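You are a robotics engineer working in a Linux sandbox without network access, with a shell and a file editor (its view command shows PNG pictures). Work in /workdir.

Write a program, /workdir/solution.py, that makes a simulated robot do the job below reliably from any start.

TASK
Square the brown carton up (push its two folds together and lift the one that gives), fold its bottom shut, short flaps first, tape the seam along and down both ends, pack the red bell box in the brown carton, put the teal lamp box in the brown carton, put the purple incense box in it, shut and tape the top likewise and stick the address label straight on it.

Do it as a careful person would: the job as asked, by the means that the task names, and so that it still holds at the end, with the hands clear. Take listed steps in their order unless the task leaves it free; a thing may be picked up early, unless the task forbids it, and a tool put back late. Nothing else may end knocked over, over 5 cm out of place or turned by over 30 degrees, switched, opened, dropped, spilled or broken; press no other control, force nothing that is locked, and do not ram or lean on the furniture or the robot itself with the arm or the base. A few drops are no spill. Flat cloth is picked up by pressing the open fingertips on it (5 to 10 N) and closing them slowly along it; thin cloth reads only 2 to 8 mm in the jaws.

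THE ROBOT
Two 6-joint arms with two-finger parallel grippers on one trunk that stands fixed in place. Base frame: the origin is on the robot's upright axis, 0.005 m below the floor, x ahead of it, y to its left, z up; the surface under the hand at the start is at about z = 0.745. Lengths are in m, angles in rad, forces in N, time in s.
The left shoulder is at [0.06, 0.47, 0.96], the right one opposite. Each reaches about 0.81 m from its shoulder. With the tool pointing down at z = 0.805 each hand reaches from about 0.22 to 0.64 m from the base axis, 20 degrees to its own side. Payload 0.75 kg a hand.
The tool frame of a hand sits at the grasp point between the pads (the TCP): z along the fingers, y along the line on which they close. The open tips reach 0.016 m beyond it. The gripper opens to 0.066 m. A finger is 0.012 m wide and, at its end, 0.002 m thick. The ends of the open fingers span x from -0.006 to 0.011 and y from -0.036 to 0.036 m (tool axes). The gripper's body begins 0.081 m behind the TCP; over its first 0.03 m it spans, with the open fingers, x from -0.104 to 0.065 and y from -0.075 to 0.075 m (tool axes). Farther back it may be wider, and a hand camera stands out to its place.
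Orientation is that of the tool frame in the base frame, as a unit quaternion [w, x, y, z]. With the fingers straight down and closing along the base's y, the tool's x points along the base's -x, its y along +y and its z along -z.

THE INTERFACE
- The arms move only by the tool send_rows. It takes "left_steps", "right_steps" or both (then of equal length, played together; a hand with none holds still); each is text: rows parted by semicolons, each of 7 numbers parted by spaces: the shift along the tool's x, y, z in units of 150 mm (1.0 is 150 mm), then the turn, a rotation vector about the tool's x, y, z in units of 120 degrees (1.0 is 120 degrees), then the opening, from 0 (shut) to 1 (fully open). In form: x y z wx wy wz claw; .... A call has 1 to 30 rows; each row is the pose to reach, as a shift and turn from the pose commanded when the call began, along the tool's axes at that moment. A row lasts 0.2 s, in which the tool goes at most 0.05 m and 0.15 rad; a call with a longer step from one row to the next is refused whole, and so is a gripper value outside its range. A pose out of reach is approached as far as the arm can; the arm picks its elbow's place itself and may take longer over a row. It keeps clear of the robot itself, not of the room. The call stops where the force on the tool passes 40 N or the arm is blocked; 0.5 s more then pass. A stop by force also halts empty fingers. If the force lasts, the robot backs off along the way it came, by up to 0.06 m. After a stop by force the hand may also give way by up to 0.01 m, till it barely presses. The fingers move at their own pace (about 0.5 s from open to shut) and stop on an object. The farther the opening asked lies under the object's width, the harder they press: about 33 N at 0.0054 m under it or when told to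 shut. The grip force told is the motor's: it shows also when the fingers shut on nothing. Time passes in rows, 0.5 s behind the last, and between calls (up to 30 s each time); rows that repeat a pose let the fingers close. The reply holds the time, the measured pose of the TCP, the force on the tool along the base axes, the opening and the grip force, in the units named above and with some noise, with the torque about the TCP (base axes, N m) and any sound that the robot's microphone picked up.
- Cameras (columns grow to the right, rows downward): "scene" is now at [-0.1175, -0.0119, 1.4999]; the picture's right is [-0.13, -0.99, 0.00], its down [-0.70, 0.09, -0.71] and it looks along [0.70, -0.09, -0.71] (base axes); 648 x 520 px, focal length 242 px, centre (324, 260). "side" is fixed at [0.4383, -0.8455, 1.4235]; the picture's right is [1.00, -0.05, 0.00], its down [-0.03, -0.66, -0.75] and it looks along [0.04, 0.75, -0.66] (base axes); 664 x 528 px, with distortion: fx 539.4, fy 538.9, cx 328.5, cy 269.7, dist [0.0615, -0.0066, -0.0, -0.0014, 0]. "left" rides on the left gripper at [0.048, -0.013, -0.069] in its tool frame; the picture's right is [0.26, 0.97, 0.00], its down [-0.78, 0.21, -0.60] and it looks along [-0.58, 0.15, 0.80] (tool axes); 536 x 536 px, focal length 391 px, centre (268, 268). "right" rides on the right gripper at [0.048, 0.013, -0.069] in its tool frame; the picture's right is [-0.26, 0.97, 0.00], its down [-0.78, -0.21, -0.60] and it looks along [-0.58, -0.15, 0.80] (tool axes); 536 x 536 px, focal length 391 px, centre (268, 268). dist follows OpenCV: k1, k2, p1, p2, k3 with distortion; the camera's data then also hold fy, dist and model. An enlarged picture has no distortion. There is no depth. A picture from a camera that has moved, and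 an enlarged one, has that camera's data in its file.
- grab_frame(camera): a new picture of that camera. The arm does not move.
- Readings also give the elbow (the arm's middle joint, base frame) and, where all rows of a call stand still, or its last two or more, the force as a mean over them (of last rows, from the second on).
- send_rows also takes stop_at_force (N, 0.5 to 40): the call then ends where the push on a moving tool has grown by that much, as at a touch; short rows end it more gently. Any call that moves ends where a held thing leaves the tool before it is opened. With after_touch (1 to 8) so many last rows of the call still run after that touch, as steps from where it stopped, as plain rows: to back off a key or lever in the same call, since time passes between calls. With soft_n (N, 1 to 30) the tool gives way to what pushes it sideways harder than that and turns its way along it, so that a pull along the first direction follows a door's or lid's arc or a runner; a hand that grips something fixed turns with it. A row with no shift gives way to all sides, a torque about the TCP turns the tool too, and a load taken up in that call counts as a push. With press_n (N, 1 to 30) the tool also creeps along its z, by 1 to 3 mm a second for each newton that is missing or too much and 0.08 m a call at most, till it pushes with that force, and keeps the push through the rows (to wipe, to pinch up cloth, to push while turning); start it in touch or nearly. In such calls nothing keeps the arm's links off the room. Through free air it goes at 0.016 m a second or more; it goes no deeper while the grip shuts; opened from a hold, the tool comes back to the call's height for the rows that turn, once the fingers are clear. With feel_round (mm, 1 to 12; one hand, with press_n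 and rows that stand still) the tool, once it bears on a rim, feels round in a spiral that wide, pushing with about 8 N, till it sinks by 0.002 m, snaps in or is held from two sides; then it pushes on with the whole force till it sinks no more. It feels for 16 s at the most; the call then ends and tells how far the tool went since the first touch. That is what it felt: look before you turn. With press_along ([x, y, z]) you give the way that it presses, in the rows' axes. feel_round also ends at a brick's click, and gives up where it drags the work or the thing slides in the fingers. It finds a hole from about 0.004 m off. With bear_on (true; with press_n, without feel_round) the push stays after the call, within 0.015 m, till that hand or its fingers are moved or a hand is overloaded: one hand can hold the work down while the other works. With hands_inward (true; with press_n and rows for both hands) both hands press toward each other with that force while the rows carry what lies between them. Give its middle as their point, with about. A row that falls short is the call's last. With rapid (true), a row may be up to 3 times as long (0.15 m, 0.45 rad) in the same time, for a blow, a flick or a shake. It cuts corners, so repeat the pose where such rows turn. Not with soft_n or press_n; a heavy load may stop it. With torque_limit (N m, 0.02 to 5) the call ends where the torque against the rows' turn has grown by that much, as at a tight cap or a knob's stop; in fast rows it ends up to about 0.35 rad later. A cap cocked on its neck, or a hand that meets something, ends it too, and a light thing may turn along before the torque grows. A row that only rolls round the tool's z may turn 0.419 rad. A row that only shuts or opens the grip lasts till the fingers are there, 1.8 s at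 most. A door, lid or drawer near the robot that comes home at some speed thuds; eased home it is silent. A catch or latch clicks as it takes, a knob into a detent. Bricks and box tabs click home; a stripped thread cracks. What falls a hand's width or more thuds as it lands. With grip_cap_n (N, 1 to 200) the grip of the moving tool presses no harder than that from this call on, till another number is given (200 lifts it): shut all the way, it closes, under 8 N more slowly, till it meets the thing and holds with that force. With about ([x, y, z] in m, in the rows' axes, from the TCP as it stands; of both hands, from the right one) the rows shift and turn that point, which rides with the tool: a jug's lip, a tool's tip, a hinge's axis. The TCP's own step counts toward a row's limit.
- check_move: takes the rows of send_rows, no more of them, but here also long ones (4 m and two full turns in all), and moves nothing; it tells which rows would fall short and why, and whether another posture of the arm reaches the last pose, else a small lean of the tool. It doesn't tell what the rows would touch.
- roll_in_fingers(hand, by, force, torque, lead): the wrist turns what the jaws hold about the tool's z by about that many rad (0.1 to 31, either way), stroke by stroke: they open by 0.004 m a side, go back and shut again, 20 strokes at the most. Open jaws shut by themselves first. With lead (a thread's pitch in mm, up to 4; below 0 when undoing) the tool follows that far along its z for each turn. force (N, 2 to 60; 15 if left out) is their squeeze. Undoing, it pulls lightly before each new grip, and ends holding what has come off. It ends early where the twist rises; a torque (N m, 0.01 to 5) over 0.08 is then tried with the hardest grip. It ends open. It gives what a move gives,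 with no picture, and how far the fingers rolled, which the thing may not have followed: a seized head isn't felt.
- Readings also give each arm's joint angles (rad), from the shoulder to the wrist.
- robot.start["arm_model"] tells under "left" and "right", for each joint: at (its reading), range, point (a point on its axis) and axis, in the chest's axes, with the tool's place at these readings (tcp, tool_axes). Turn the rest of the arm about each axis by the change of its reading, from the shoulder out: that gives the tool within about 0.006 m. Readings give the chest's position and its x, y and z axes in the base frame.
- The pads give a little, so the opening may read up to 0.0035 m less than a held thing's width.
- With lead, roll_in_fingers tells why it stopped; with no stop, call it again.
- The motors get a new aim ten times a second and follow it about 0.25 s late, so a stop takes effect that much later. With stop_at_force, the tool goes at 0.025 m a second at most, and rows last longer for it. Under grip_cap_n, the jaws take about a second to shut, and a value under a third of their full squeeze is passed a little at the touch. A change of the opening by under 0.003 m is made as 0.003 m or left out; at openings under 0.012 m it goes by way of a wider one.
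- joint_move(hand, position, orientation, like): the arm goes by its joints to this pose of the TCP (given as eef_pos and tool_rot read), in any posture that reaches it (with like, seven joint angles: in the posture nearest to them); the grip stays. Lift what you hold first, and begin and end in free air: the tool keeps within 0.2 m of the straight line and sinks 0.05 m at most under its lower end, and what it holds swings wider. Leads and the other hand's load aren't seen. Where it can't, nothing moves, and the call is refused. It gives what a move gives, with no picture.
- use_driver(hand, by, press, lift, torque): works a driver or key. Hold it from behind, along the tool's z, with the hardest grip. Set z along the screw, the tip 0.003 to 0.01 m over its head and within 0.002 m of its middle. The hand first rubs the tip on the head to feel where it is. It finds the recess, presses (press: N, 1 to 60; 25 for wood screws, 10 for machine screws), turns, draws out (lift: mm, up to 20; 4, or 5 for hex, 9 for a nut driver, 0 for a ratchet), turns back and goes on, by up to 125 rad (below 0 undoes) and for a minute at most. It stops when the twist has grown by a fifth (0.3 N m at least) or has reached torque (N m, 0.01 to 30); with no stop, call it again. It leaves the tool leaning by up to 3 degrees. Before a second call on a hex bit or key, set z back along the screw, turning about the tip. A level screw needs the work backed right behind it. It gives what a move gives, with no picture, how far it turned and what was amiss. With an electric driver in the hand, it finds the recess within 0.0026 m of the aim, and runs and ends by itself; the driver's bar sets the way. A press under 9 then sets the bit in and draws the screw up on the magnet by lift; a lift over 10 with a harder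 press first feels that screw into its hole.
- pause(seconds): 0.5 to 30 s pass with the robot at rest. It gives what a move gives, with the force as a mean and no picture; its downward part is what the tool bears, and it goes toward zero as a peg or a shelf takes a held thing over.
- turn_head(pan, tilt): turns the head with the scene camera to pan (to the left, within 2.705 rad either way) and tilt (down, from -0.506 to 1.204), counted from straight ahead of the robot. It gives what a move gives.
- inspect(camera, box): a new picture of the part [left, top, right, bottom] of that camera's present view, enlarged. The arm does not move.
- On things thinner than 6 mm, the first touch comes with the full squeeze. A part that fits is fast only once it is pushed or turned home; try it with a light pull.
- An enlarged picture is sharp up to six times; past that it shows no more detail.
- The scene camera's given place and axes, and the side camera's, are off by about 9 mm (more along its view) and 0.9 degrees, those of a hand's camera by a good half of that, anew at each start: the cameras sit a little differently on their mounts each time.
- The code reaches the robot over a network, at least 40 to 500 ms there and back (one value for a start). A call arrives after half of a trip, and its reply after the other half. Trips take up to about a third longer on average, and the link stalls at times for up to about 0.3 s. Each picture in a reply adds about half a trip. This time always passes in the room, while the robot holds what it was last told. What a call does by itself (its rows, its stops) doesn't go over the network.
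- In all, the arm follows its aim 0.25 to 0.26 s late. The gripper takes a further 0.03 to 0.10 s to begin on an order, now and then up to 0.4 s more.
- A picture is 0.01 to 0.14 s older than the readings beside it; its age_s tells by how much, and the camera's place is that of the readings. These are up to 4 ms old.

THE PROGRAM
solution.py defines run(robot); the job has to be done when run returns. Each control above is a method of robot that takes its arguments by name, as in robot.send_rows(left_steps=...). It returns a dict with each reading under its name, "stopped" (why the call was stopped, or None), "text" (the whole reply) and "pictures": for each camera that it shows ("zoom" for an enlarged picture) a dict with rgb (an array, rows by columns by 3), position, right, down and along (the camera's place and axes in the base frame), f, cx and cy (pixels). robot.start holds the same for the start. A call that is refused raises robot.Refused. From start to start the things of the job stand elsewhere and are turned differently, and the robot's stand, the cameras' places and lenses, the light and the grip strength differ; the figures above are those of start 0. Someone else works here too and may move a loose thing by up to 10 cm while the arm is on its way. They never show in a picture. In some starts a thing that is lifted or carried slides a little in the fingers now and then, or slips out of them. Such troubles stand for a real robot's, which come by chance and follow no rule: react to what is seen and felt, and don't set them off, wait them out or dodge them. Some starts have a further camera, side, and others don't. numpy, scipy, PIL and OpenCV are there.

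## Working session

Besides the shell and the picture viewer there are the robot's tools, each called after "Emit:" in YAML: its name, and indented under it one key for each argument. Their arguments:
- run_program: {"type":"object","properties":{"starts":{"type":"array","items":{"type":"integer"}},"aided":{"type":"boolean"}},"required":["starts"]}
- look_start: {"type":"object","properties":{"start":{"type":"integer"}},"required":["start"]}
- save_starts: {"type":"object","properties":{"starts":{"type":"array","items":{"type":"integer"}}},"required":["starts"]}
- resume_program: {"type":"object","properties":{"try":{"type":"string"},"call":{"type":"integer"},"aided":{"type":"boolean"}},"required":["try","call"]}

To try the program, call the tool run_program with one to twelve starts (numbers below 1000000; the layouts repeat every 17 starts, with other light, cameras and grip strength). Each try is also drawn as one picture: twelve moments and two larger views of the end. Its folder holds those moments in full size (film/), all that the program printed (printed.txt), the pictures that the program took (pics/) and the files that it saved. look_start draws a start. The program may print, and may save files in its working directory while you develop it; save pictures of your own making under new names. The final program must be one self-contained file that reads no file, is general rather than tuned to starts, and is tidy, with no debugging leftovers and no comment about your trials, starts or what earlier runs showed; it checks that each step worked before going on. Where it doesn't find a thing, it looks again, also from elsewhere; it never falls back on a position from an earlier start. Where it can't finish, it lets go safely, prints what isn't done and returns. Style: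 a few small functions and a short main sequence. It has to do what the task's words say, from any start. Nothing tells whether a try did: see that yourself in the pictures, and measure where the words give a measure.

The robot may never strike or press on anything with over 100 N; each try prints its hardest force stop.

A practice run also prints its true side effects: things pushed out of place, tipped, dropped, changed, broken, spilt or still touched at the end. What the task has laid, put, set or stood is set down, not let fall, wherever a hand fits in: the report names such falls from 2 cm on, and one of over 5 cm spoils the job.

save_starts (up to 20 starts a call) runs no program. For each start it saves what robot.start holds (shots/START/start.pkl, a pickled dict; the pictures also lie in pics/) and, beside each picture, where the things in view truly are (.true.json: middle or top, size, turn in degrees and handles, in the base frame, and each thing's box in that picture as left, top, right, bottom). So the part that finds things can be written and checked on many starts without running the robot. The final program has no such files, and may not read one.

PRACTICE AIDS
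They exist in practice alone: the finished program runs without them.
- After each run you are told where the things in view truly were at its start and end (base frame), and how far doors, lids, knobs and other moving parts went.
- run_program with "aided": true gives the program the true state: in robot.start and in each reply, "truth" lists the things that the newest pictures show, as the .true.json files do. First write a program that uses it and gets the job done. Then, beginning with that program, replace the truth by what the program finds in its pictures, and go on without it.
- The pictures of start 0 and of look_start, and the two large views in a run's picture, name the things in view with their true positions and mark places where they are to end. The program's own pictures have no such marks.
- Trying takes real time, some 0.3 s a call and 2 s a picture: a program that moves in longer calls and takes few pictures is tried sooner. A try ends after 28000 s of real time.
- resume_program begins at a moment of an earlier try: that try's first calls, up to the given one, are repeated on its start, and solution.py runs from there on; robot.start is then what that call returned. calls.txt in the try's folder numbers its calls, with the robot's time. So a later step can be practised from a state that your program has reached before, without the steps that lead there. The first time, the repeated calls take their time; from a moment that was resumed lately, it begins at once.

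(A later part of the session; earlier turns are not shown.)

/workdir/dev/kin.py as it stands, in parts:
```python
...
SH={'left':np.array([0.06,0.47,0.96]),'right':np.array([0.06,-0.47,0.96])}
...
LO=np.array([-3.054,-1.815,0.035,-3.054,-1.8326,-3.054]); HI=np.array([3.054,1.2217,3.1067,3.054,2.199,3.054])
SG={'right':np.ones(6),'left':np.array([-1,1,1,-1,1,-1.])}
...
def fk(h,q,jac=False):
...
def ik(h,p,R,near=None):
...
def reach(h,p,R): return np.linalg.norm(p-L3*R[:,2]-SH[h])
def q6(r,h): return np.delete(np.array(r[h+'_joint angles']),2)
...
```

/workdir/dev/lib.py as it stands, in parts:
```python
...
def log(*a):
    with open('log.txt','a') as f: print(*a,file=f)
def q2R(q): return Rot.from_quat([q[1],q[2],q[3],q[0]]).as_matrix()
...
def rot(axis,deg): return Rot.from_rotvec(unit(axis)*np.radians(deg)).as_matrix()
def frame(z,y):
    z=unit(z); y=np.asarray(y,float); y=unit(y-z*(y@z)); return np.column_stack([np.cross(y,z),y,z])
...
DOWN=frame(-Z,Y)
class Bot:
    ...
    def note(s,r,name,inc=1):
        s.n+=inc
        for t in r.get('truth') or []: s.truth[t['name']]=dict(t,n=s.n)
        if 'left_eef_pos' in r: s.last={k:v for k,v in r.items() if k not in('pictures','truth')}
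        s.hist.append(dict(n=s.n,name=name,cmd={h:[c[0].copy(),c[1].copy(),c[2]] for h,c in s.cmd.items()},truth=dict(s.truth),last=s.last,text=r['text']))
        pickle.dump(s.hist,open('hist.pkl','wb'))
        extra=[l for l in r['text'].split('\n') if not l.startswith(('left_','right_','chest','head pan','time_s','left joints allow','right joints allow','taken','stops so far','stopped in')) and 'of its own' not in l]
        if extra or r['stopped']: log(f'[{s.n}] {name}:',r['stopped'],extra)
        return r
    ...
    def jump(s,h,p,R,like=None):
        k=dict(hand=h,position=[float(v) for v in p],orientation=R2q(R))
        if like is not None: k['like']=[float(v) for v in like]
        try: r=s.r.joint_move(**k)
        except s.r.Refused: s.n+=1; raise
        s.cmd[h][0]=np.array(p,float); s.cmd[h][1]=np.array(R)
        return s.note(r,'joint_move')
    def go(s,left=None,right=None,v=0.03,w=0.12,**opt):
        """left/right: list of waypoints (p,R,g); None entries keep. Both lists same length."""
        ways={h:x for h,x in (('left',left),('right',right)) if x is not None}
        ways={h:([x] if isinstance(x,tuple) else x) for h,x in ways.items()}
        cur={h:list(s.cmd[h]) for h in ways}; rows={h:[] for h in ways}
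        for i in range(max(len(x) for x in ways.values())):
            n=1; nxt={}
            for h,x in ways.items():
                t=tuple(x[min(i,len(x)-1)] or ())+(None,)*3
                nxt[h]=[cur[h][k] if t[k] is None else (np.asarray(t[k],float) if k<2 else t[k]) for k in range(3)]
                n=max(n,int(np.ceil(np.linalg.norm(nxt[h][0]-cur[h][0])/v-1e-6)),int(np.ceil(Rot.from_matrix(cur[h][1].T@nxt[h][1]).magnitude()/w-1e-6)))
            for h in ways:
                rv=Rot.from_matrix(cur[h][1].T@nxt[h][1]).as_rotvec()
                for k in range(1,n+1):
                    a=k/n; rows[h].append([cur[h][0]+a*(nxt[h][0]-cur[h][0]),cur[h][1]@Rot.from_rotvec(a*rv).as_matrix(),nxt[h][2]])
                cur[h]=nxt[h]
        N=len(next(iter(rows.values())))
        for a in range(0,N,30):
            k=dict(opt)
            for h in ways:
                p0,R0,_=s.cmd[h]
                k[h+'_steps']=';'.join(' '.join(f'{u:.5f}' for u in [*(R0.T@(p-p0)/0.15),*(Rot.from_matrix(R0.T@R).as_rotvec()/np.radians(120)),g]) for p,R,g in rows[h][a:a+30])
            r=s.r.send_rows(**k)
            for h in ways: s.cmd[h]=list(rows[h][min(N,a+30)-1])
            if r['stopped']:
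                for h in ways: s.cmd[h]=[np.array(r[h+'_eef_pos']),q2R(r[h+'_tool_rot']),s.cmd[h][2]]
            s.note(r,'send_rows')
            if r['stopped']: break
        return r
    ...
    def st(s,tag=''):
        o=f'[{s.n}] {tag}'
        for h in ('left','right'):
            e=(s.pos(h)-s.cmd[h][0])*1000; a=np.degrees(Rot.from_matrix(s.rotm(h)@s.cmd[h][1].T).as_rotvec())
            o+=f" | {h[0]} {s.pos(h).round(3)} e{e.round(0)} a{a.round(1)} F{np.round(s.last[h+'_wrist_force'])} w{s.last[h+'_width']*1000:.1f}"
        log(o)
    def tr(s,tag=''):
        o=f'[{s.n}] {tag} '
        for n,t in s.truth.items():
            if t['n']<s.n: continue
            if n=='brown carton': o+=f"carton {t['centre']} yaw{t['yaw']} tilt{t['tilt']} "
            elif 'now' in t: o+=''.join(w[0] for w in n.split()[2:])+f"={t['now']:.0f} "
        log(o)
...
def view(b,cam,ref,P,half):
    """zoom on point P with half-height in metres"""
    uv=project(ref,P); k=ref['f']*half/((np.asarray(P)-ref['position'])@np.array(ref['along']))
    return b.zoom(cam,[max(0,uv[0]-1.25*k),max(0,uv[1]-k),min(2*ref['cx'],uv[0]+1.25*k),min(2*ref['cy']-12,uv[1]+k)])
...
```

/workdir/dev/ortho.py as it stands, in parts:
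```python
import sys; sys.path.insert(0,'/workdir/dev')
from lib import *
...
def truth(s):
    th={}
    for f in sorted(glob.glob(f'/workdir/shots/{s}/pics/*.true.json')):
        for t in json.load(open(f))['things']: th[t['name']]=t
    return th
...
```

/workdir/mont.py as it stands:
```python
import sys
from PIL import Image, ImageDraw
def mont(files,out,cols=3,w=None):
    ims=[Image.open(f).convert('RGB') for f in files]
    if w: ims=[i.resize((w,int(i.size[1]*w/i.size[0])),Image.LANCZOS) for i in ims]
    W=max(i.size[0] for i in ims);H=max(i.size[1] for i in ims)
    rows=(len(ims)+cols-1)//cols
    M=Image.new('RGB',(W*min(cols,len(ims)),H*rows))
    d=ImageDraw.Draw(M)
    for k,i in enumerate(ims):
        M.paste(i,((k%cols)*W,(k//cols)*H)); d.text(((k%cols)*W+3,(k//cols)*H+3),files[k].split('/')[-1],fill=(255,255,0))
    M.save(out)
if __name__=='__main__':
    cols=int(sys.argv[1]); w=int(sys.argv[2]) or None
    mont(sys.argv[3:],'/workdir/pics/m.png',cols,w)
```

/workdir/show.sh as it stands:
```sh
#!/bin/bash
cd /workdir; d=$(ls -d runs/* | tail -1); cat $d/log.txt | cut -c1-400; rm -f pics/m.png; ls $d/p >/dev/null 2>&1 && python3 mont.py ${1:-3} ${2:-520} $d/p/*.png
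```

Emit:
resume_program:
  try: "020_start0"
  call: 13
  aided: true

```text
start 0: the program ran to its end; ended at 56 s after 18 calls; force stops 0; side effects: order gun is still touched; picture: runs/022_start0/film.png
truly, at the start (base frame, m): brown carton middle [0.411, -0.132, 0.747], turned -82.0 degrees; red bell box middle [0.431, 0.189, 0.794], turned -82.0 degrees; brown carton inside top [0.367, -0.138, 0.833], turned -82.0 degrees; teal lamp box middle [0.445, 0.09, 0.787], turned -82.0 degrees; purple incense box middle [0.522, 0.151, 0.775], turned -82.0 degrees; address label middle [0.3, 0.12, 0.832], turned -82.0 degrees; label feeder middle [0.325, 0.124, 0.794], turned -82.0 degrees; order board middle [0.394, 0.133, 0.751], turned -82.0 degrees; brown carton back bottom flap middle [0.342, -0.313, 0.756], turned to 0.0 degrees (shut 90.0, open 0.0); brown carton front bottom flap middle [0.318, -0.145, 0.747], turned to 0.0 degrees (shut 90.0, open 0.0); brown carton back wall middle [0.435, -0.3, 0.756], turned to 178.0 degrees (shut 90.0, open 0.0); brown carton left bottom flap middle [0.317, -0.11, 0.753], turned to 0.0 degrees (shut 90.0, open 0.0); brown carton left wall middle [0.406, -0.097, 0.753], turned to 2.0 degrees (shut 90.0, open 0.0); brown carton right bottom flap middle [0.351, -0.348, 0.75], turned to -0.0 degrees (shut 90.0, open 0.0); brown carton right wall middle [0.44, -0.335, 0.75], turned to 2.0 degrees (shut 90.0, open 0.0); brown carton left top flap middle [0.495, -0.085, 0.753], turned to 0.0 degrees (shut 90.0, open 0.0)
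truly, at the end (base frame, m): brown carton middle [0.422, -0.146, 0.747], turned -83.0 degrees; red bell box middle [0.431, 0.189, 0.794], turned -82.0 degrees; brown carton inside top [0.377, -0.151, 0.833], turned -83.0 degrees; teal lamp box middle [0.445, 0.09, 0.787], turned -82.0 degrees; purple incense box middle [0.522, 0.151, 0.775], turned -82.0 degrees; address label middle [0.3, 0.12, 0.832], turned -82.0 degrees; red tape gun middle [0.259, -0.078, 0.872], turned 65.0 degrees; label feeder middle [0.325, 0.124, 0.794], turned -82.0 degrees; brown carton left bottom flap middle [0.328, -0.122, 0.753], turned to 0.3 degrees (shut 90.0, open 0.0); brown carton front bottom flap middle [0.329, -0.157, 0.747], turned to -0.0 degrees (shut 90.0, open 0.0); order board middle [0.394, 0.133, 0.751], turned -82.0 degrees; brown carton left wall middle [0.418, -0.111, 0.753], turned to 2.0 degrees (shut 90.0, open 0.0); brown carton back bottom flap middle [0.349, -0.326, 0.756], turned to 0.0 degrees (shut 90.0, open 0.0); brown carton right bottom flap middle [0.357, -0.36, 0.75], turned to -0.0 degrees (shut 90.0, open 0.0); brown carton back wall middle [0.442, -0.314, 0.756], turned to 178.0 degrees (shut 90.0, open 0.0); brown carton left top flap middle [0.507, -0.1, 0.753], turned to 0.2 degrees (shut 90.0, open 0.0)
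truly, parts that move: brown carton back bottom flap turns from 90 (shut) to 0 (open) degrees: 0 at the start, 0 to 0 on the way, 0 at the end; brown carton front bottom flap turns from 90 (shut) to 0 (open) degrees: 0 at the start, 0 to 0 on the way, -0 at the end; brown carton back wall turns from 90 (shut) to 0 (open) degrees: 178 at the start, 178 to 178 on the way, 178 at the end; brown carton left bottom flap turns from 90 (shut) to 0 (open) degrees: 0 at the start, 0 to 0.3 on the way, 0.3 at the end; brown carton left wall turns from 90 (shut) to 0 (open) degrees: 2 at the start, 2 to 2 on the way, 2 at the end; brown carton right bottom flap turns from 90 (shut) to 0 (open) degrees: -0 at the start, -0 to -0 on the way, -0 at the end; brown carton right wall turns from 90 (shut) to 0 (open) degrees: 2 at the start, 2 to 2 on the way, 2 at the end; brown carton left top flap turns from 90 (shut) to 0 (open) degrees: 0 at the start, 0 to 0.3 on the way, 0.2 at the end
```

```bash
cd /workdir; ./show.sh 3 450 | sed 's/| l [^|]*//' | grep -v "^\[0"
```

```text
[14] above | r [ 0.35  -0.109  1.031] e[  1.  -4. -12.] a[-1.6  0.6 -0.3] F[-11. -10.  -8.] w21.8
[14]  gun c[0.327, -0.102, 0.948] h[0.35, -0.109, 1.04] yaw124.0 tilt84 foot0.789 | in tool: h[-4. -0. -8.] c-h[35. 21. 86.]
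[15] press | r [ 0.35  -0.104  0.993] e[1. 1. 2.] a[ 0.2 -0.   0.4] F[ 8.  6. 13.] w21.8
[15]  gun c[0.329, -0.094, 0.91] h[0.351, -0.104, 1.002] yaw112.0 tilt82 foot0.752 | in tool: h[-4. -1. -8.] c-h[35. 20. 86.]
[16] drag | r [ 0.435 -0.09   0.992] e[-3.  3.  1.] a[0.4 0.1 0.5] F[-13.  -8.   2.] w21.8
[16]  gun c[0.414, -0.08, 0.91] h[0.436, -0.091, 1.002] yaw111.0 tilt82 foot0.752 | in tool: h[ -4.  -1. -10.] c-h[34. 20. 87.]
[18] lift | r [ 0.437 -0.093  1.039] e[ -1.  -1. -13.] a[-1.5  1.   0.4] F[-15. -10. -11.] w21.8
[18]  gun c[0.414, -0.088, 0.957] h[0.437, -0.095, 1.048] yaw123.0 tilt83 foot0.798 | in tool: h[-3.  0. -9.] c-h[35. 20. 85.]
[20] send_rows: None ['right hand out of reach, approached as far as the arm can: row 4 (row 4: the arm is stretched; short by 0.008 m and 0.07 rad)']
[20] above | r [ 0.466 -0.089  1.021] e[-23.  -4.  -1.] a[  1.1 -15.2   0. ] F[-18.  -9.  -8.] w21.8
[20]  gun c[0.416, -0.092, 0.951] h[0.467, -0.094, 1.031] yaw171.0 tilt83 foot0.783 | in tool: h[  0.   3. -11.] c-h[37. 20. 85.]
[21] press | r [ 0.476 -0.086  0.982] e[-12.  -1.  12.] a[  1.6 -13.5  -0.8] F[18. 10. 14.] w21.8
[21]  gun c[0.423, -0.085, 0.916] h[0.478, -0.09, 0.993] yaw170.0 tilt82 foot0.748 | in tool: h[ -1.   3. -11.] c-h[35. 22. 85.]
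[22] send_rows: None ['right hand out of reach, approached as far as the arm can: row 2 (row 2: the arm is stretched; short by 0.005 m and 0.0 rad)']
[22] drag | r [ 0.482 -0.084  0.984] e[-96. -11.  15.] a[  1.8 -14.6  -0.1] F[-5. -2.  4.] w21.8
[22]  gun c[0.428, -0.086, 0.917] h[0.482, -0.09, 0.995] yaw170.0 tilt82 foot0.749 | in tool: h[  0.   4. -11.] c-h[36. 23. 85.]
[24] send_rows: None ['right hand out of reach, approached as far as the arm can: row 4 (row 4: the arm is stretched; short by 0.008 m and 0.0 rad)']
[24] lift | r [ 0.479 -0.087  0.984] e[-99. -15. -48.] a[  0.9 -13.7   0. ] F[ 2.  1. -5.] w21.8
[24]  gun c[0.425, -0.091, 0.917] h[0.48, -0.093, 0.994] yaw172.0 tilt83 foot0.749 | in tool: h[  1.   3. -11.] c-h[36. 23. 85.]
[26] above | r [ 0.156 -0.131  0.866] e[ -65.   -9. -112.] a[  4.  -14.9  -2.4] F[ 7.  4. 10.] w22.6
[26]  gun c[0.216, -0.078, 0.822] h[0.171, -0.149, 0.867] yaw52.0 tilt61 foot0.707 | in tool: h[ 21. -10.  -2.] c-h[-21.   3.  93.]
[27] send_rows: None ["right hand out of reach, approached as far as the arm can: row 1 (row 1: the arm would meet the robot's body; short by 0.008 m and 0.0 rad)"]
[27] press | r [ 0.156 -0.131  0.866] e[-65.  -9. -60.] a[  3.9 -14.9  -2.3] F[ 6.  5. 10.] w22.6
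[27]  gun c[0.215, -0.078, 0.822] h[0.171, -0.149, 0.867] yaw52.0 tilt61 foot0.707 | in tool: h[ 21. -10.  -2.] c-h[-21.   4.  92.]
[28] drag | r [ 0.233 -0.13   0.87 ] e[-78. -20. -56.] a[ -0.  -14.3  -0.2] F[-4. -3. -8.] w21.8
[28]  gun c[0.275, -0.073, 0.823] h[0.249, -0.15, 0.873] yaw65.0 tilt58 foot0.701 | in tool: h[ 23. -11.  -3.] c-h[-35.  12.  88.]
[30] lift | r [ 0.22  -0.133  0.924] e[-91. -23. -64.] a[ -1.2 -15.    0.3] F[ -0.   1. -12.] w21.8
[30]  gun c[0.259, -0.078, 0.872] h[0.235, -0.153, 0.925] yaw65.0 tilt59 foot0.745 | in tool: h[24. -8. -3.] c-h[-35.  15.  87.]
```

View /workdir/pics/m.png

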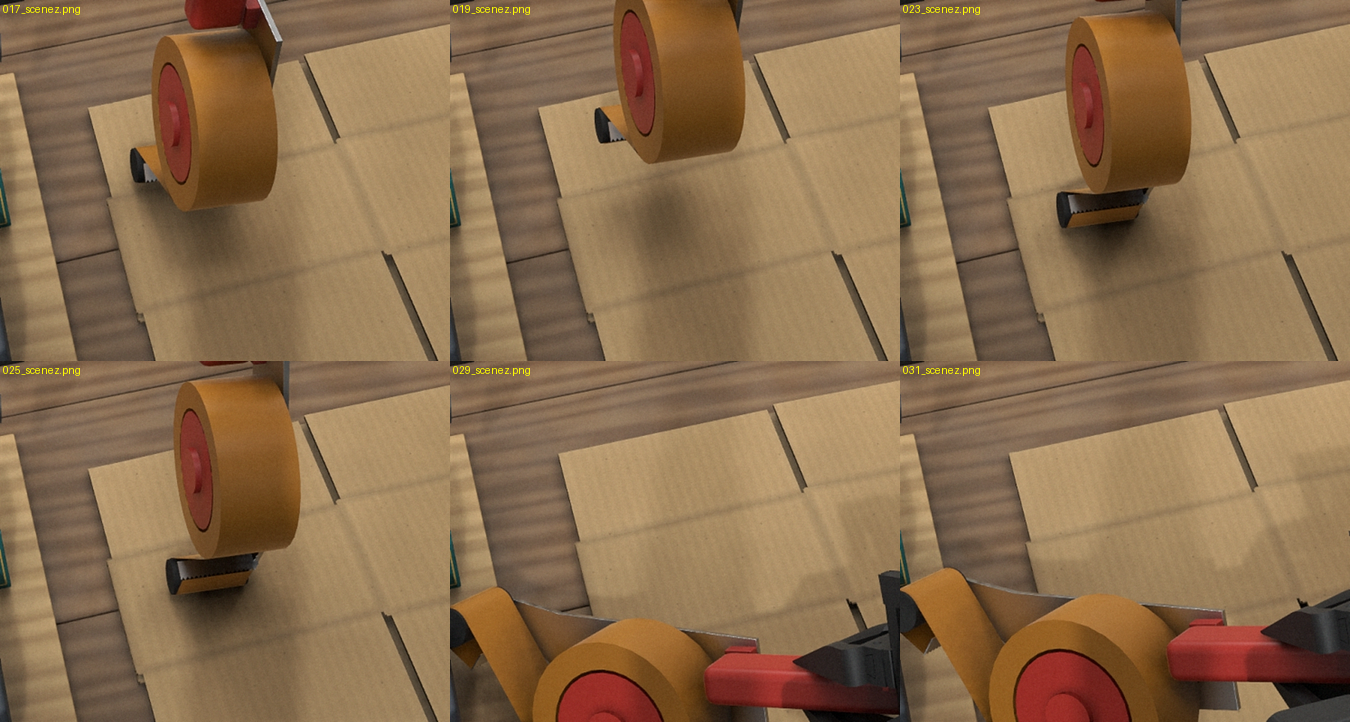

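```bash
cd /workdir
cat >> dev/kin.py <<'EOF'
def check(b,h,poses):
    """log the worst reach / joint-limit trouble along poses"""
    q=q6(b.last,h); bad=[]
    for i,t in enumerate(poses):
        s=ik(h,t[0],t[1],q)
        if s is None: bad.append(f'{i}:far{reach(h,t[0],t[1]):.3f}'); continue
        u=s*SG[h]
        if (u<LO).any() or (u>HI).any(): bad.append(f'{i}:lim{u.round(2)}')
        q=s
    return bad
EOF
python3 - <<'EOF'
s=open('/workdir/dev/lib.py').read()
s=s.replace("""        N=len(next(iter(rows.values())))
""","""        N=len(next(iter(rows.values())))
        import kin
        for h in ways:
            bad=kin.check(s,h,rows[h])
            if bad: log('!!',h,len(bad),'of',N,bad[0],bad[-1])
""")
open('/workdir/dev/lib.py','w').write(s)
EOF
cat > solution.py <<'EOF'
import sys; sys.path.insert(0,'/workdir/dev')
from lib import *
def run(robot):
    b=Bot(robot,('019_start0',43))
    S=pickle.load(open('/workdir/shots/0/start.pkl','rb'))['pictures']
    Rz=rot(Z,6); v=Rz@X; u=-Rz@Y
    def hand(s,p,pitch,roll=0,g=1):
        R=rot(u,roll)@rot(v,s*pitch)@frame(s*u,s*v)
        return (p-R@[0.003,0,0.016],R,g)
    C=np.array([0.44,-0.314,0.85])
    def rep(tag,pic=False):
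        b.st(tag); b.tr()
        if pic: view(b,'scene',S['scene'],C,0.25)
    b.go(left=[(b.cmd['left'][0]+0.1*Z,)],right=[(b.cmd['right'][0]+0.02*u,)])
    b.go(left=[hand(1,C-0.195*u+0.02*Z,20),hand(1,C-0.195*u,20)],right=[hand(-1,C+0.16*u+0.08*Z,40),hand(-1,C+0.14*u,40)]); rep('ready',1)
    C=C-0.073*u
    b.go(right=[hand(-1,C+0.12*u,40)],v=0.01); rep('pushed')
    b.go(right=[hand(-1,C+0.10*u,40)],v=0.01); rep('squeeze',1)
    def both(c,pitch,roll,sq=0.011): return dict(left=[hand(1,c-(0.12-sq)*u,pitch,roll)],right=[hand(-1,c+(0.12-sq)*u,pitch,roll)])
    C=C+0.11*Z
    b.go(**both(C,0,0),v=0.01,w=0.05); rep('lifted',1)
    for a in (-30,-60,-90): b.go(**both(C,0,a),w=0.06); rep(a,a==-60)
    C=C-0.05*v; C[2]=0.91
    b.go(**both(C,0,-90),v=0.01); rep('low',1)
    C[2]=0.883
    b.go(**both(C,0,-90),v=0.005); rep('down')
    b.go(**both(C,0,-90,-0.015),v=0.005); rep('free',1)
EOF
```

```text
(no output)
```

Emit:
resume_program:
  try: "019_start0"
  call: 43
  aided: true

```text
start 0: the program ran to its end; ended at 102 s after 17 calls; force stops 0; side effects: carton back bottom is still touched; order label feed is still touched; carton back top is still touched; picture: runs/023_start0/film.png
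truly, at the start (base frame, m): brown carton middle [0.411, -0.132, 0.747], turned -82.0 degrees; red bell box middle [0.431, 0.189, 0.794], turned -82.0 degrees; brown carton inside top [0.367, -0.138, 0.833], turned -82.0 degrees; teal lamp box middle [0.445, 0.09, 0.787], turned -82.0 degrees; purple incense box middle [0.522, 0.151, 0.775], turned -82.0 degrees; address label middle [0.3, 0.12, 0.832], turned -82.0 degrees; label feeder middle [0.325, 0.124, 0.794], turned -82.0 degrees; order board middle [0.394, 0.133, 0.751], turned -82.0 degrees; brown carton back bottom flap middle [0.342, -0.313, 0.756], turned to 0.0 degrees (shut 90.0, open 0.0); brown carton front bottom flap middle [0.318, -0.145, 0.747], turned to 0.0 degrees (shut 90.0, open 0.0); brown carton back wall middle [0.435, -0.3, 0.756], turned to 178.0 degrees (shut 90.0, open 0.0); brown carton left bottom flap middle [0.317, -0.11, 0.753], turned to 0.0 degrees (shut 90.0, open 0.0); brown carton left wall middle [0.406, -0.097, 0.753], turned to 2.0 degrees (shut 90.0, open 0.0); brown carton right bottom flap middle [0.351, -0.348, 0.75], turned to -0.0 degrees (shut 90.0, open 0.0); brown carton right wall middle [0.44, -0.335, 0.75], turned to 2.0 degrees (shut 90.0, open 0.0); brown carton left top flap middle [0.495, -0.085, 0.753], turned to 0.0 degrees (shut 90.0, open 0.0)
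truly, at the end (base frame, m): brown carton middle [0.327, -0.16, 0.747], turned -95.0 degrees; red bell box middle [0.431, 0.189, 0.794], turned -82.0 degrees; brown carton inside top [0.283, -0.157, 0.834], turned -95.0 degrees; teal lamp box middle [0.445, 0.09, 0.787], turned -82.0 degrees; purple incense box middle [0.522, 0.151, 0.775], turned -82.0 degrees; address label middle [0.3, 0.12, 0.832], turned -82.0 degrees; brown carton left wall middle [0.331, -0.114, 0.792], turned to 28.7 degrees (shut 90.0, open 0.0); brown carton left top flap middle [0.421, -0.121, 0.791], turned to 0.0 degrees (shut 90.0, open 0.0); brown carton back top flap middle [0.409, -0.316, 0.831], turned to 1.5 degrees (shut 90.0, open 0.0); brown carton right top flap middle [0.401, -0.362, 0.787], turned to -0.0 degrees (shut 90.0, open 0.0); brown carton left bottom flap middle [0.241, -0.107, 0.793], turned to -0.0 degrees (shut 90.0, open 0.0); brown carton back wall middle [0.316, -0.309, 0.833], turned to 151.3 degrees (shut 90.0, open 0.0); brown carton front top flap middle [0.42, -0.168, 0.747], turned to 1.2 degrees (shut 90.0, open 0.0); brown carton right wall middle [0.312, -0.355, 0.788], turned to 28.7 degrees (shut 90.0, open 0.0); brown carton front bottom flap middle [0.233, -0.153, 0.749], turned to 1.0 degrees (shut 90.0, open 0.0); red tape gun middle [0.454, -0.555, 0.786], turned 8.0 degrees
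truly, parts that move: brown carton back bottom flap turns from 90 (shut) to 0 (open) degrees: 0 at the start, 0 to 0.4 on the way, 0.2 at the end; brown carton front bottom flap turns from 90 (shut) to 0 (open) degrees: 0 at the start, 0 to 2.8 on the way, 1 at the end; brown carton back wall turns from 90 (shut) to 0 (open) degrees: 178 at the start, 45 to 178 on the way, 151.3 at the end; brown carton left bottom flap turns from 90 (shut) to 0 (open) degrees: 0 at the start, 0 to 0 on the way, -0 at the end; brown carton left wall turns from 90 (shut) to 0 (open) degrees: 2 at the start, 2 to 135 on the way, 28.7 at the end; brown carton right bottom flap turns from 90 (shut) to 0 (open) degrees: -0 at the start, -0 to -0 on the way, 0 at the end; brown carton right wall turns from 90 (shut) to 0 (open) degrees: 2 at the start, 2 to 135 on the way, 28.7 at the end; brown carton left top flap turns from 90 (shut) to 0 (open) degrees: 0 at the start, 0 to 0 on the way, 0 at the end
```

```bash
cd /workdir; ./show.sh 3 450
```

```text
[45] ready | l [ 0.414 -0.104  0.847] e[ -4.   3. -12.] a[ 1.3  0.7 -0.1] F[-9. 10.  6.] w65.9 | r [ 0.454 -0.466  0.863] e[-2. -2.  0.] a[-0.2  0.3 -0. ] F[ 2. -1.  3.] w65.9
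[45]  carton [0.438, -0.287, 0.747] yaw-84.0 tilt0 bbf=0 bw=105 lbf=0 lw=75 rbf=-0 rw=75 ltf=0 btf=0 rtf=-0 
[47] pushed | l [ 0.418 -0.101  0.845] e[ -0.   5. -13.] a[1.4 0.6 0.3] F[-9. 13.  6.] w65.9 | r [ 0.442 -0.378  0.849] e[ -4.  -7. -14.] a[-0.3  1.8 -0.1] F[12. -8. -5.] w65.9
[47]  carton [0.433, -0.251, 0.747] yaw-85.0 tilt0 bbf=0 bw=86 lbf=0 lw=94 rbf=-0 rw=94 ltf=0 ftf=0 btf=0 rtf=-0 
[48] squeeze | l [ 0.419 -0.1    0.842] e[  1.   6. -16.] a[1.8 0.2 0.1] F[-7. 11.  4.] w65.9 | r [ 0.44  -0.356  0.848] e[ -4.  -4. -15.] a[-0.2  1.9  0.1] F[12. -4. -5.] w65.9
[48]  carton [0.432, -0.252, 0.771] yaw-84.0 tilt12 fbf=0 bw=62 lbf=0 lw=118 rbf=-0 rw=118 ltf=0 ftf=0 btf=0 rtf=-0 
[50] lifted | l [ 0.419 -0.114  0.922] e[ -1.   3. -41.] a[3.3 2.4 0.1] F[ 2. -2. -6.] w65.9 | r [ 0.443 -0.365  0.958] e[-2.  1. -5.] a[-0.4  0.7  0.2] F[-10.   4.   3.] w65.9
[50]  carton [0.404, -0.26, 0.753] yaw-90.0 tilt5 bbf=0 fbf=3 bw=90 lbf=-0 lw=90 rbf=0 rw=90 ltf=0 btf=0 rtf=-0 
[52] -30 | l [ 0.418 -0.115  0.925] e[ -2.   2. -37.] a[ 2.8  1.9 -0.1] F[-2.  2. -5.] w65.9 | r [ 0.446 -0.365  0.959] e[-1.  0. -3.] a[-0.3  0.3  0.1] F[-10.   3.   4.] w65.9
[52]  carton [0.383, -0.26, 0.747] yaw-90.0 tilt0 bbf=0 bw=105 lbf=-0 lw=75 rbf=0 rw=75 ltf=0 ftf=1 btf=0 rtf=-0 
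[53] -60 | l [ 0.419 -0.116  0.928] e[ -3.   1. -34.] a[ 2.6  1.9 -0.2] F[-3.  4. -4.] w65.9 | r [ 0.446 -0.365  0.96 ] e[-2.  0. -2.] a[-0.   0.1 -0. ] F[-5.  1.  6.] w65.9
[53]  carton [0.362, -0.238, 0.747] yaw-92.0 tilt0 bbf=0 bw=113 lbf=-0 lw=67 rbf=0 rw=67 ltf=0 ftf=1 btf=4 rtf=-0 
[55] -90 | l [ 0.42  -0.116  0.93 ] e[ -2.   1. -30.] a[ 2.2  1.6 -0.2] F[-2.  1. -2.] w65.9 | r [ 0.446 -0.365  0.956] e[-2.  1. -4.] a[-0.   0.7  0.1] F[-8.  2.  4.] w65.9
[55]  carton [0.356, -0.23, 0.747] yaw-93.0 tilt0 bbf=0 bw=117 lbf=-0 lw=63 rbf=0 rw=63 ltf=0 ftf=1 btf=2 rtf=-0 
[56] low | l [ 0.374 -0.12   0.9  ] e[  1.   2. -10.] a[1.1 0.5 0.2] F[ 3. -5.  2.] w65.9 | r [ 0.402 -0.37   0.911] e[3. 1. 1.] a[-0.2  0.2  0.2] F[ 4. -1.  4.] w65.9
[56]  carton [0.332, -0.176, 0.747] yaw-96.0 tilt0 bbf=0 fbf=1 bw=141 lbf=-0 lw=39 rw=39 ltf=0 ftf=1 btf=2 rtf=-0 
[58] down | l [ 0.372 -0.118  0.872] e[ -1.   3. -11.] a[1.6 1.  0.2] F[-7. 10.  7.] w65.9 | r [ 0.396 -0.371  0.884] e[-2.  0.  1.] a[-0.   0.8  0.2] F[-7.  1.  8.] w65.9
[58]  carton [0.327, -0.16, 0.751] yaw-95.0 tilt2 bbf=0 fbf=1 bw=150 lbf=-0 lw=30 rw=30 ltf=0 btf=2 rtf=-0 
[59] send_rows: None ['the left wrist leant on something, up to 9 N']
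[59] free | l [ 0.363 -0.098  0.862] e[ -7.  -2. -21.] a[ 1.7  1.2 -0.3] F[  9. -15.  -7.] w65.9 | r [ 0.397 -0.394  0.88 ] e[-4.  2. -3.] a[-0.3  0.6 -0.1] F[-10.   3.   6.] w65.9
[59]  carton [0.327, -0.16, 0.747] yaw-95.0 tilt0 fbf=1 bw=151 lbf=-0 lw=29 rw=29 ltf=0 btf=2 rtf=-0 
```

View /workdir/pics/m.png

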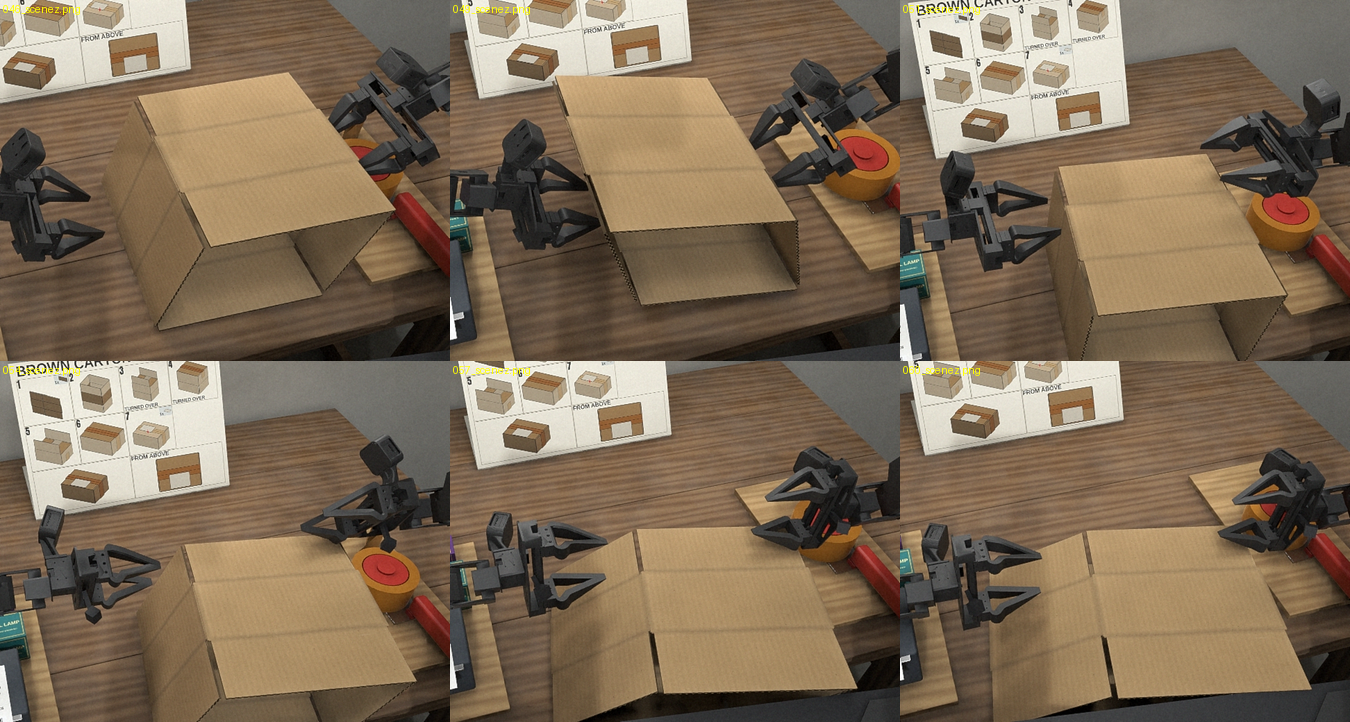

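```bash
cd /workdir
cat > solution.py <<'EOF'
import sys; sys.path.insert(0,'/workdir/dev')
from kin import *
def ok(h,p,R):
    s=ik(h,p,R)
    return s is not None and reach(h,p,R)<0.585 and (s*SG[h]>LO+0.1).all() and (s*SG[h]<HI-0.1).all() and abs(s[4])>0.25
def run(robot):
    b=Bot(robot); rng=np.random.default_rng(1)
    c=b.truth['brown carton']; Rz=rot(Z,c['yaw']+90); v=Rz@X; u=-Rz@Y
    C=np.array(c['centre'])+0.085*u
    park={h:(np.array([0.4,s*0.45,1.05]),DOWN) for h,s in (('left',1),('right',-1))}
    for h in park: b.jump(h,*park[h])
    view(b,'scene',robot.start['pictures']['scene'],C,0.4)
    for h in ('right','left'):
        pic=robot.start['pictures'][h]; R0=q2R(robot.start[h+'_tool_rot'])
        Rc=R0.T@np.column_stack([pic['right'],pic['down'],pic['along']]); pc=R0.T@(np.array(pic['position'])-robot.start[h+'_eef_pos'])
        n=0
        while n<22:
            d=rot(Z,rng.uniform(0,360))@rot(X,rng.uniform(0,50))@-Z
            R=rot(d,rng.uniform(0,360))@frame(d,X)@Rc.T; p=C-d*rng.uniform(0.34,0.46)-R@pc
            p1=p+rng.normal(0,0.03,3); R1=rot(rng.normal(size=3),15)@R
            if not(ok(h,p,R) and ok(h,p1,R1)) or min(p[2],p1[2])<0.95 or R[2,2]>0.1 or p[0]>0.58 or p[0]<0.2: continue
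            if np.abs(ik(h,p,R)-ik(h,p1,R1)).max()>1: continue
            try: b.jump(h,p1,R1,np.insert(ik(h,p1,R1),2,0))
            except robot.Refused as e: log('refused',e); continue
            b.go(**{h:[(p,R,1)]}); b.pic(h); n+=1
        b.jump(h,*park[h],np.insert(ik(h,*park[h]),2,0))
    for i in range(70):
        way={}
        for h,s in (('left',1),('right',-1)):
            p0,R0,_=b.cmd[h]
            while 1:
                k=rng.choice([0.15,0.5,1,1.5]); p=p0+rng.normal(0,0.06*k,3); R=rot(rng.normal(size=3),22*k)@R0
                if ok(h,p,R) and 0.95<p[2]<1.2 and 0.25<p[0]<0.6 and (0.0<p[1]<0.5 if s>0 else -0.6<p[1]<-0.22) and R[2,2]<0.05 and np.abs(ik(h,p,R)-q6(b.last,h)).max()<1: break
            way[h]=[(p,R,1)]
        b.go(**way,v=0.02,w=0.1)
EOF
```

```text
(no output)
```

Emit:
run_program:
  starts: [0,1,2]
  aided: true

```text
start 0: the program ran to its end; ended at 307 s after 207 calls; force stops 0; side effects: none; picture: runs/024_start0/film.png
truly, at the start (base frame, m): brown carton middle [0.411, -0.132, 0.747], turned -82.0 degrees; red bell box middle [0.431, 0.189, 0.794], turned -82.0 degrees; brown carton inside top [0.367, -0.138, 0.833], turned -82.0 degrees; teal lamp box middle [0.445, 0.09, 0.787], turned -82.0 degrees; purple incense box middle [0.522, 0.151, 0.775], turned -82.0 degrees; address label middle [0.3, 0.12, 0.832], turned -82.0 degrees; label feeder middle [0.325, 0.124, 0.794], turned -82.0 degrees; order board middle [0.394, 0.133, 0.751], turned -82.0 degrees; brown carton back bottom flap middle [0.342, -0.313, 0.756], turned to 0.0 degrees (shut 90.0, open 0.0); brown carton front bottom flap middle [0.318, -0.145, 0.747], turned to 0.0 degrees (shut 90.0, open 0.0); brown carton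 back wall middle [0.435, -0.3, 0.756], turned to 178.0 degrees (shut 90.0, open 0.0); brown carton left bottom flap middle [0.317, -0.11, 0.753], turned to 0.0 degrees (shut 90.0, open 0.0); brown carton left wall middle [0.406, -0.097, 0.753], turned to 2.0 degrees (shut 90.0, open 0.0); brown carton right bottom flap middle [0.351, -0.348, 0.75], turned to -0.0 degrees (shut 90.0, open 0.0); brown carton right wall middle [0.44, -0.335, 0.75], turned to 2.0 degrees (shut 90.0, open 0.0); brown carton left top flap middle [0.495, -0.085, 0.753], turned to 0.0 degrees (shut 90.0, open 0.0)
truly, at the end (base frame, m): brown carton middle [0.411, -0.132, 0.747], turned -82.0 degrees; red bell box middle [0.431, 0.189, 0.794], turned -82.0 degrees; brown carton inside top [0.367, -0.138, 0.833], turned -82.0 degrees; teal lamp box middle [0.445, 0.09, 0.787], turned -82.0 degrees; purple incense box middle [0.522, 0.151, 0.775], turned -82.0 degrees; address label middle [0.3, 0.12, 0.832], turned -82.0 degrees; red tape gun middle [0.454, -0.555, 0.786], turned 8.0 degrees; tape gun board middle [0.49, -0.55, 0.751], turned -82.0 degrees; brown carton right wall middle [0.44, -0.335, 0.75], turned to 2.0 degrees (shut 90.0, open 0.0); brown carton right bottom flap middle [0.351, -0.348, 0.75], turned to -0.0 degrees (shut 90.0, open 0.0); brown carton back wall middle [0.435, -0.3, 0.756], turned to 178.0 degrees (shut 90.0, open 0.0); brown carton right top flap middle [0.529, -0.322, 0.75], turned to -0.0 degrees (shut 90.0, open 0.0); brown carton back bottom flap middle [0.342, -0.313, 0.756], turned to 0.0 degrees (shut 90.0, open 0.0); brown carton back top flap middle [0.528, -0.287, 0.756], turned to 0.0 degrees (shut 90.0, open 0.0); label feeder middle [0.325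, 0.124, 0.794], turned -82.0 degrees
truly, parts that move: brown carton back bottom flap turns from 90 (shut) to 0 (open) degrees: 0 at the start, 0 to 0 on the way, 0 at the end; brown carton front bottom flap turns from 90 (shut) to 0 (open) degrees: 0 at the start, 0 to 0 on the way, 0 at the end; brown carton back wall turns from 90 (shut) to 0 (open) degrees: 178 at the start, 178 to 178 on the way, 178 at the end; brown carton left bottom flap turns from 90 (shut) to 0 (open) degrees: 0 at the start, 0 to 0 on the way, 0 at the end; brown carton left wall turns from 90 (shut) to 0 (open) degrees: 2 at the start, 2 to 2 on the way, 2 at the end; brown carton right bottom flap turns from 90 (shut) to 0 (open) degrees: -0 at the start, -0 to -0 on the way, -0 at the end; brown carton right wall turns from 90 (shut) to 0 (open) degrees: 2 at the start, 2 to 2 on the way, 2 at the end; brown carton left top flap turns from 90 (shut) to 0 (open) degrees: 0 at the start, 0 to 0 on the way, 0 at the end

start 1: the program ran to its end; ended at 316 s after 207 calls; force stops 0; side effects: none; picture: runs/024_start1/film.png
truly, at the start (base frame, m): brown carton middle [0.416, -0.099, 0.747], turned -95.0 degrees; red bell box middle [0.521, 0.23, 0.794], turned -94.0 degrees; brown carton inside top [0.371, -0.096, 0.833], turned -95.0 degrees; teal lamp box middle [0.514, 0.13, 0.787], turned -94.0 degrees; purple incense box middle [0.603, 0.174, 0.775], turned -94.0 degrees; address label middle [0.378, 0.19, 0.832], turned -94.0 degrees; brown carton front bottom flap middle [0.322, -0.092, 0.747], turned to 0.0 degrees (shut 90.0, open 0.0); brown carton left bottom flap middle [0.329, -0.057, 0.754], turned to 0.0 degrees (shut 90.0, open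 0.0); brown carton left wall middle [0.418, -0.064, 0.754], turned to 2.0 degrees (shut 90.0, open 0.0); brown carton back bottom flap middle [0.308, -0.261, 0.757], turned to 0.0 degrees (shut 90.0, open 0.0); label feeder middle [0.404, 0.188, 0.794], turned -94.0 degrees; brown carton back wall middle [0.402, -0.268, 0.757], turned to 178.0 degrees (shut 90.0, open 0.0); brown carton right bottom flap middle [0.309, -0.296, 0.75], turned to -0.0 degrees (shut 90.0, open 0.0); brown carton right wall middle [0.399, -0.304, 0.75], turned to 2.0 degrees (shut 90.0, open 0.0); brown carton left top flap middle [0.508, -0.071, 0.754], turned to 0.0 degrees (shut 90.0, open 0.0); brown carton front top flap middle [0.509, -0.107, 0.747], turned to 0.0 degrees (shut 90.0, open 0.0)
truly, at the end (base frame, m): brown carton middle [0.416, -0.099, 0.747], turned -95.0 degrees; red bell box middle [0.521, 0.23, 0.794], turned -94.0 degrees; brown carton inside top [0.371, -0.096, 0.833], turned -95.0 degrees; teal lamp box middle [0.514, 0.13, 0.787], turned -94.0 degrees; purple incense box middle [0.603, 0.174, 0.775], turned -94.0 degrees; address label middle [0.378, 0.19, 0.832], turned -94.0 degrees; label feeder middle [0.404, 0.188, 0.794], turned -94.0 degrees; brown carton back wall middle [0.402, -0.268, 0.757], turned to 178.0 degrees (shut 90.0, open 0.0); brown carton back top flap middle [0.495, -0.276, 0.757], turned to 0.0 degrees (shut 90.0, open 0.0); brown carton right wall middle [0.399, -0.304, 0.75], turned to 2.0 degrees (shut 90.0, open 0.0); brown carton right top flap middle [0.489, -0.311, 0.75], turned to -0.0 degrees (shut 90.0, open 0.0); brown carton back bottom flap middle [0.308, -0.261, 0.757], turned to 0.0 degrees (shut 90.0, open 0.0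); brown carton right bottom flap middle [0.309, -0.296, 0.75], turned to -0.0 degrees (shut 90.0, open 0.0); red tape gun middle [0.397, -0.508, 0.786], turned 3.0 degrees; order board middle [0.473, 0.184, 0.751], turned -94.0 degrees
truly, parts that move: brown carton front bottom flap turns from 90 (shut) to 0 (open) degrees: 0 at the start, 0 to 0 on the way, 0 at the end; brown carton left bottom flap turns from 90 (shut) to 0 (open) degrees: 0 at the start, 0 to 0 on the way, 0 at the end; brown carton left wall turns from 90 (shut) to 0 (open) degrees: 2 at the start, 2 to 2 on the way, 2 at the end; brown carton back bottom flap turns from 90 (shut) to 0 (open) degrees: 0 at the start, 0 to 0 on the way, 0 at the end; brown carton back wall turns from 90 (shut) to 0 (open) degrees: 178 at the start, 178 to 178 on the way, 178 at the end; brown carton right bottom flap turns from 90 (shut) to 0 (open) degrees: -0 at the start, -0 to -0 on the way, -0 at the end; brown carton right wall turns from 90 (shut) to 0 (open) degrees: 2 at the start, 2 to 2 on the way, 2 at the end; brown carton left top flap turns from 90 (shut) to 0 (open) degrees: 0 at the start, 0 to 0 on the way, 0 at the end

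start 2: the program ran to its end; ended at 275 s after 207 calls; force stops 0; side effects: none; picture: runs/024_start2/film.png
truly, at the start (base frame, m): brown carton middle [0.491, -0.129, 0.747], turned -85.0 degrees; red bell box middle [0.504, 0.203, 0.794], turned -81.0 degrees; brown carton inside top [0.447, -0.132, 0.833], turned -85.0 degrees; teal lamp box middle [0.521, 0.104, 0.787], turned -81.0 degrees; purple incense box middle [0.596, 0.167, 0.775], turned -81.0 degrees; address label middle [0.374, 0.131, 0.832], turned -81.0 degrees; label feeder middle [0.4, 0.135, 0.794], turned -81.0 degrees; order board middle [0.468, 0.146, 0.751], turned -81.0 degrees; brown carton left bottom flap middle [0.398, -0.101, 0.754], turned to 0.0 degrees (shut 90.0, open 0.0); brown carton front bottom flap middle [0.397, -0.136, 0.747], turned to 0.0 degrees (shut 90.0, open 0.0); brown carton left wall middle [0.488, -0.094, 0.754], turned to 2.0 degrees (shut 90.0, open 0.0); brown carton back bottom flap middle [0.411, -0.306, 0.757], turned to 0.0 degrees (shut 90.0, open 0.0); brown carton right bottom flap middle [0.418, -0.34, 0.75], turned to -0.0 degrees (shut 90.0, open 0.0); brown carton left top flap middle [0.578, -0.087, 0.754], turned to 0.0 degrees (shut 90.0, open 0.0); brown carton back wall middle [0.505, -0.298, 0.757], turned to 178.0 degrees (shut 90.0, open 0.0)
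truly, at the end (base frame, m): brown carton middle [0.491, -0.129, 0.747], turned -85.0 degrees; red bell box middle [0.504, 0.203, 0.794], turned -81.0 degrees; brown carton inside top [0.447, -0.132, 0.833], turned -85.0 degrees; teal lamp box middle [0.521, 0.104, 0.787], turned -81.0 degrees; purple incense box middle [0.596, 0.167, 0.775], turned -81.0 degrees; address label middle [0.374, 0.131, 0.832], turned -81.0 degrees; red tape gun middle [0.544, -0.54, 0.786], turned 9.0 degrees; brown carton right bottom flap middle [0.418, -0.34, 0.75], turned to -0.0 degrees (shut 90.0, open 0.0); brown carton back bottom flap middle [0.411, -0.306, 0.757], turned to 0.0 degrees (shut 90.0, open 0.0); brown carton right wall middle [0.507, -0.333, 0.75], turned to 2.0 degrees (shut 90.0, open 0.0); tape gun board middle [0.58, -0.535, 0.751], turned -81.0 degrees; brown carton back wall middle [0.505, -0.298, 0.757], turned to 178.0 degrees (shut 90.0, open 0.0); brown carton right top flap middle [0.597, -0.326, 0.75], turned to -0.0 degrees (shut 90.0, open 0.0); brown carton back top flap middle [0.598, -0.291, 0.757], turned to 0.0 degrees (shut 90.0, open 0.0); label feeder middle [0.4, 0.135, 0.794], turned -81.0 degrees; order board middle [0.468, 0.146, 0.751], turned -81.0 degrees
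truly, parts that move: brown carton left bottom flap turns from 90 (shut) to 0 (open) degrees: 0 at the start, 0 to 0 on the way, 0 at the end; brown carton front bottom flap turns from 90 (shut) to 0 (open) degrees: 0 at the start, 0 to 0 on the way, 0 at the end; brown carton left wall turns from 90 (shut) to 0 (open) degrees: 2 at the start, 2 to 2 on the way, 2 at the end; brown carton back bottom flap turns from 90 (shut) to 0 (open) degrees: 0 at the start, 0 to 0 on the way, 0 at the end; brown carton right bottom flap turns from 90 (shut) to 0 (open) degrees: -0 at the start, -0 to -0 on the way, -0 at the end; brown carton left top flap turns from 90 (shut) to 0 (open) degrees: 0 at the start, 0 to 0 on the way, 0 at the end; brown carton back wall turns from 90 (shut) to 0 (open) degrees: 178 at the start, 178 to 178 on the way, 178 at the end; brown carton right wall turns from 90 (shut) to 0 (open) degrees: 2 at the start, 2 to 2 on the way, 2 at the end
```

```bash
cd /workdir; cut -c1-250 runs/024_start*/log.txt | head -20; python3 -c "import matplotlib; print(matplotlib.__version__)"; cat > dev/servo.py <<'EOF'
import sys; sys.path.insert(0,'/workdir/dev')
from kin import *
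def qof(r,h): return ik(h,np.array(r[h+'_eef_pos']),q2R(r[h+'_tool_rot']),q6(r,h))
def data(run,h):
    H=pickle.load(open(f'/workdir/runs/{run}/hist.pkl','rb')); D=[]
    for a,b in zip(H,H[1:]):
        if b['name']!='send_rows' or np.allclose(a['cmd'][h][0],b['cmd'][h][0]): continue
        p0,R0,_=a['cmd'][h]; p1,R1,_=b['cmd'][h]; rv=Rot.from_matrix(R0.T@R1).as_rotvec()
        q=q6(a['last'],h); path=[]
        for t in np.linspace(0,1,12):
            q=ik(h,p0+t*(p1-p0),R0@Rot.from_rotvec(t*rv).as_matrix(),q); path.append(q)
        D.append((q6(a['last'],h)*SG[h],np.array(path)*SG[h],q6(b['last'],h)*SG[h]))
    return D
def levers(q):
    """horizontal levers of elbow, wrist, tcp about each joint"""
    p,R,J,E,W=fk('right',q,True); S=SH['right']; pt=[S,S,E,W,W,W]
    out=np.zeros((6,4))
    for j in range(6):
        for k,(P,first) in enumerate(((E,1),(W,2),(W+0.1*R[:,2],5))):
            if j<=first: out[j,k]=-np.cross(J[3:,j],P-pt[j])[2]
        out[j,3]=-np.cross(J[3:,j],-0.1*R[:,0])[2]
    return out
if __name__=='__main__':
    import cv2
    im=np.full((900,1500,3),255,np.uint8)
    for s in range(3):
        for h,col in (('left',(0,0,255)),('right',(255,0,0))):
            D=data(f'024_start{s}',h)
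            for j in range(6):
                for q0,path,q1 in D:
                    L=levers(q1)[j]; x=L[2]/[1,.7,.45,.12,.12,1][j] if 0<j<5 else (L[3]/.12 if j==5 else q1[0]/2)
                    d=path[-1,j]-path[-3,j]; e=np.degrees(q1[j]-path[-1,j])
                    if abs(path[-1,j]-path[0,j])<0.06: continue
                    c=(int(250*j+125+115*x),int(300*s+150-e*40))
                    cv2.circle(im,c,2,col,-1) if d>0 else cv2.drawMarker(im,c,col,cv2.MARKER_TILTED_CROSS,5)
                for k in range(-3,4): cv2.line(im,(250*j+5,300*s+150+40*k),(250*j+245,300*s+150+40*k),(0,0,0) if k==0 else (215,215,215))
    cv2.imwrite('/workdir/pics/m.png',im)
EOF
python3 dev/servo.py
```

```text
cut: 'runs/024_start*/log.txt': No such file or directory
Traceback (most recent call last):
  File "<string>", line 1, in <module>
    import matplotlib; print(matplotlib.__version__)
    ^^^^^^^^^^^^^^^^^
ModuleNotFoundError: No module named 'matplotlib'
```

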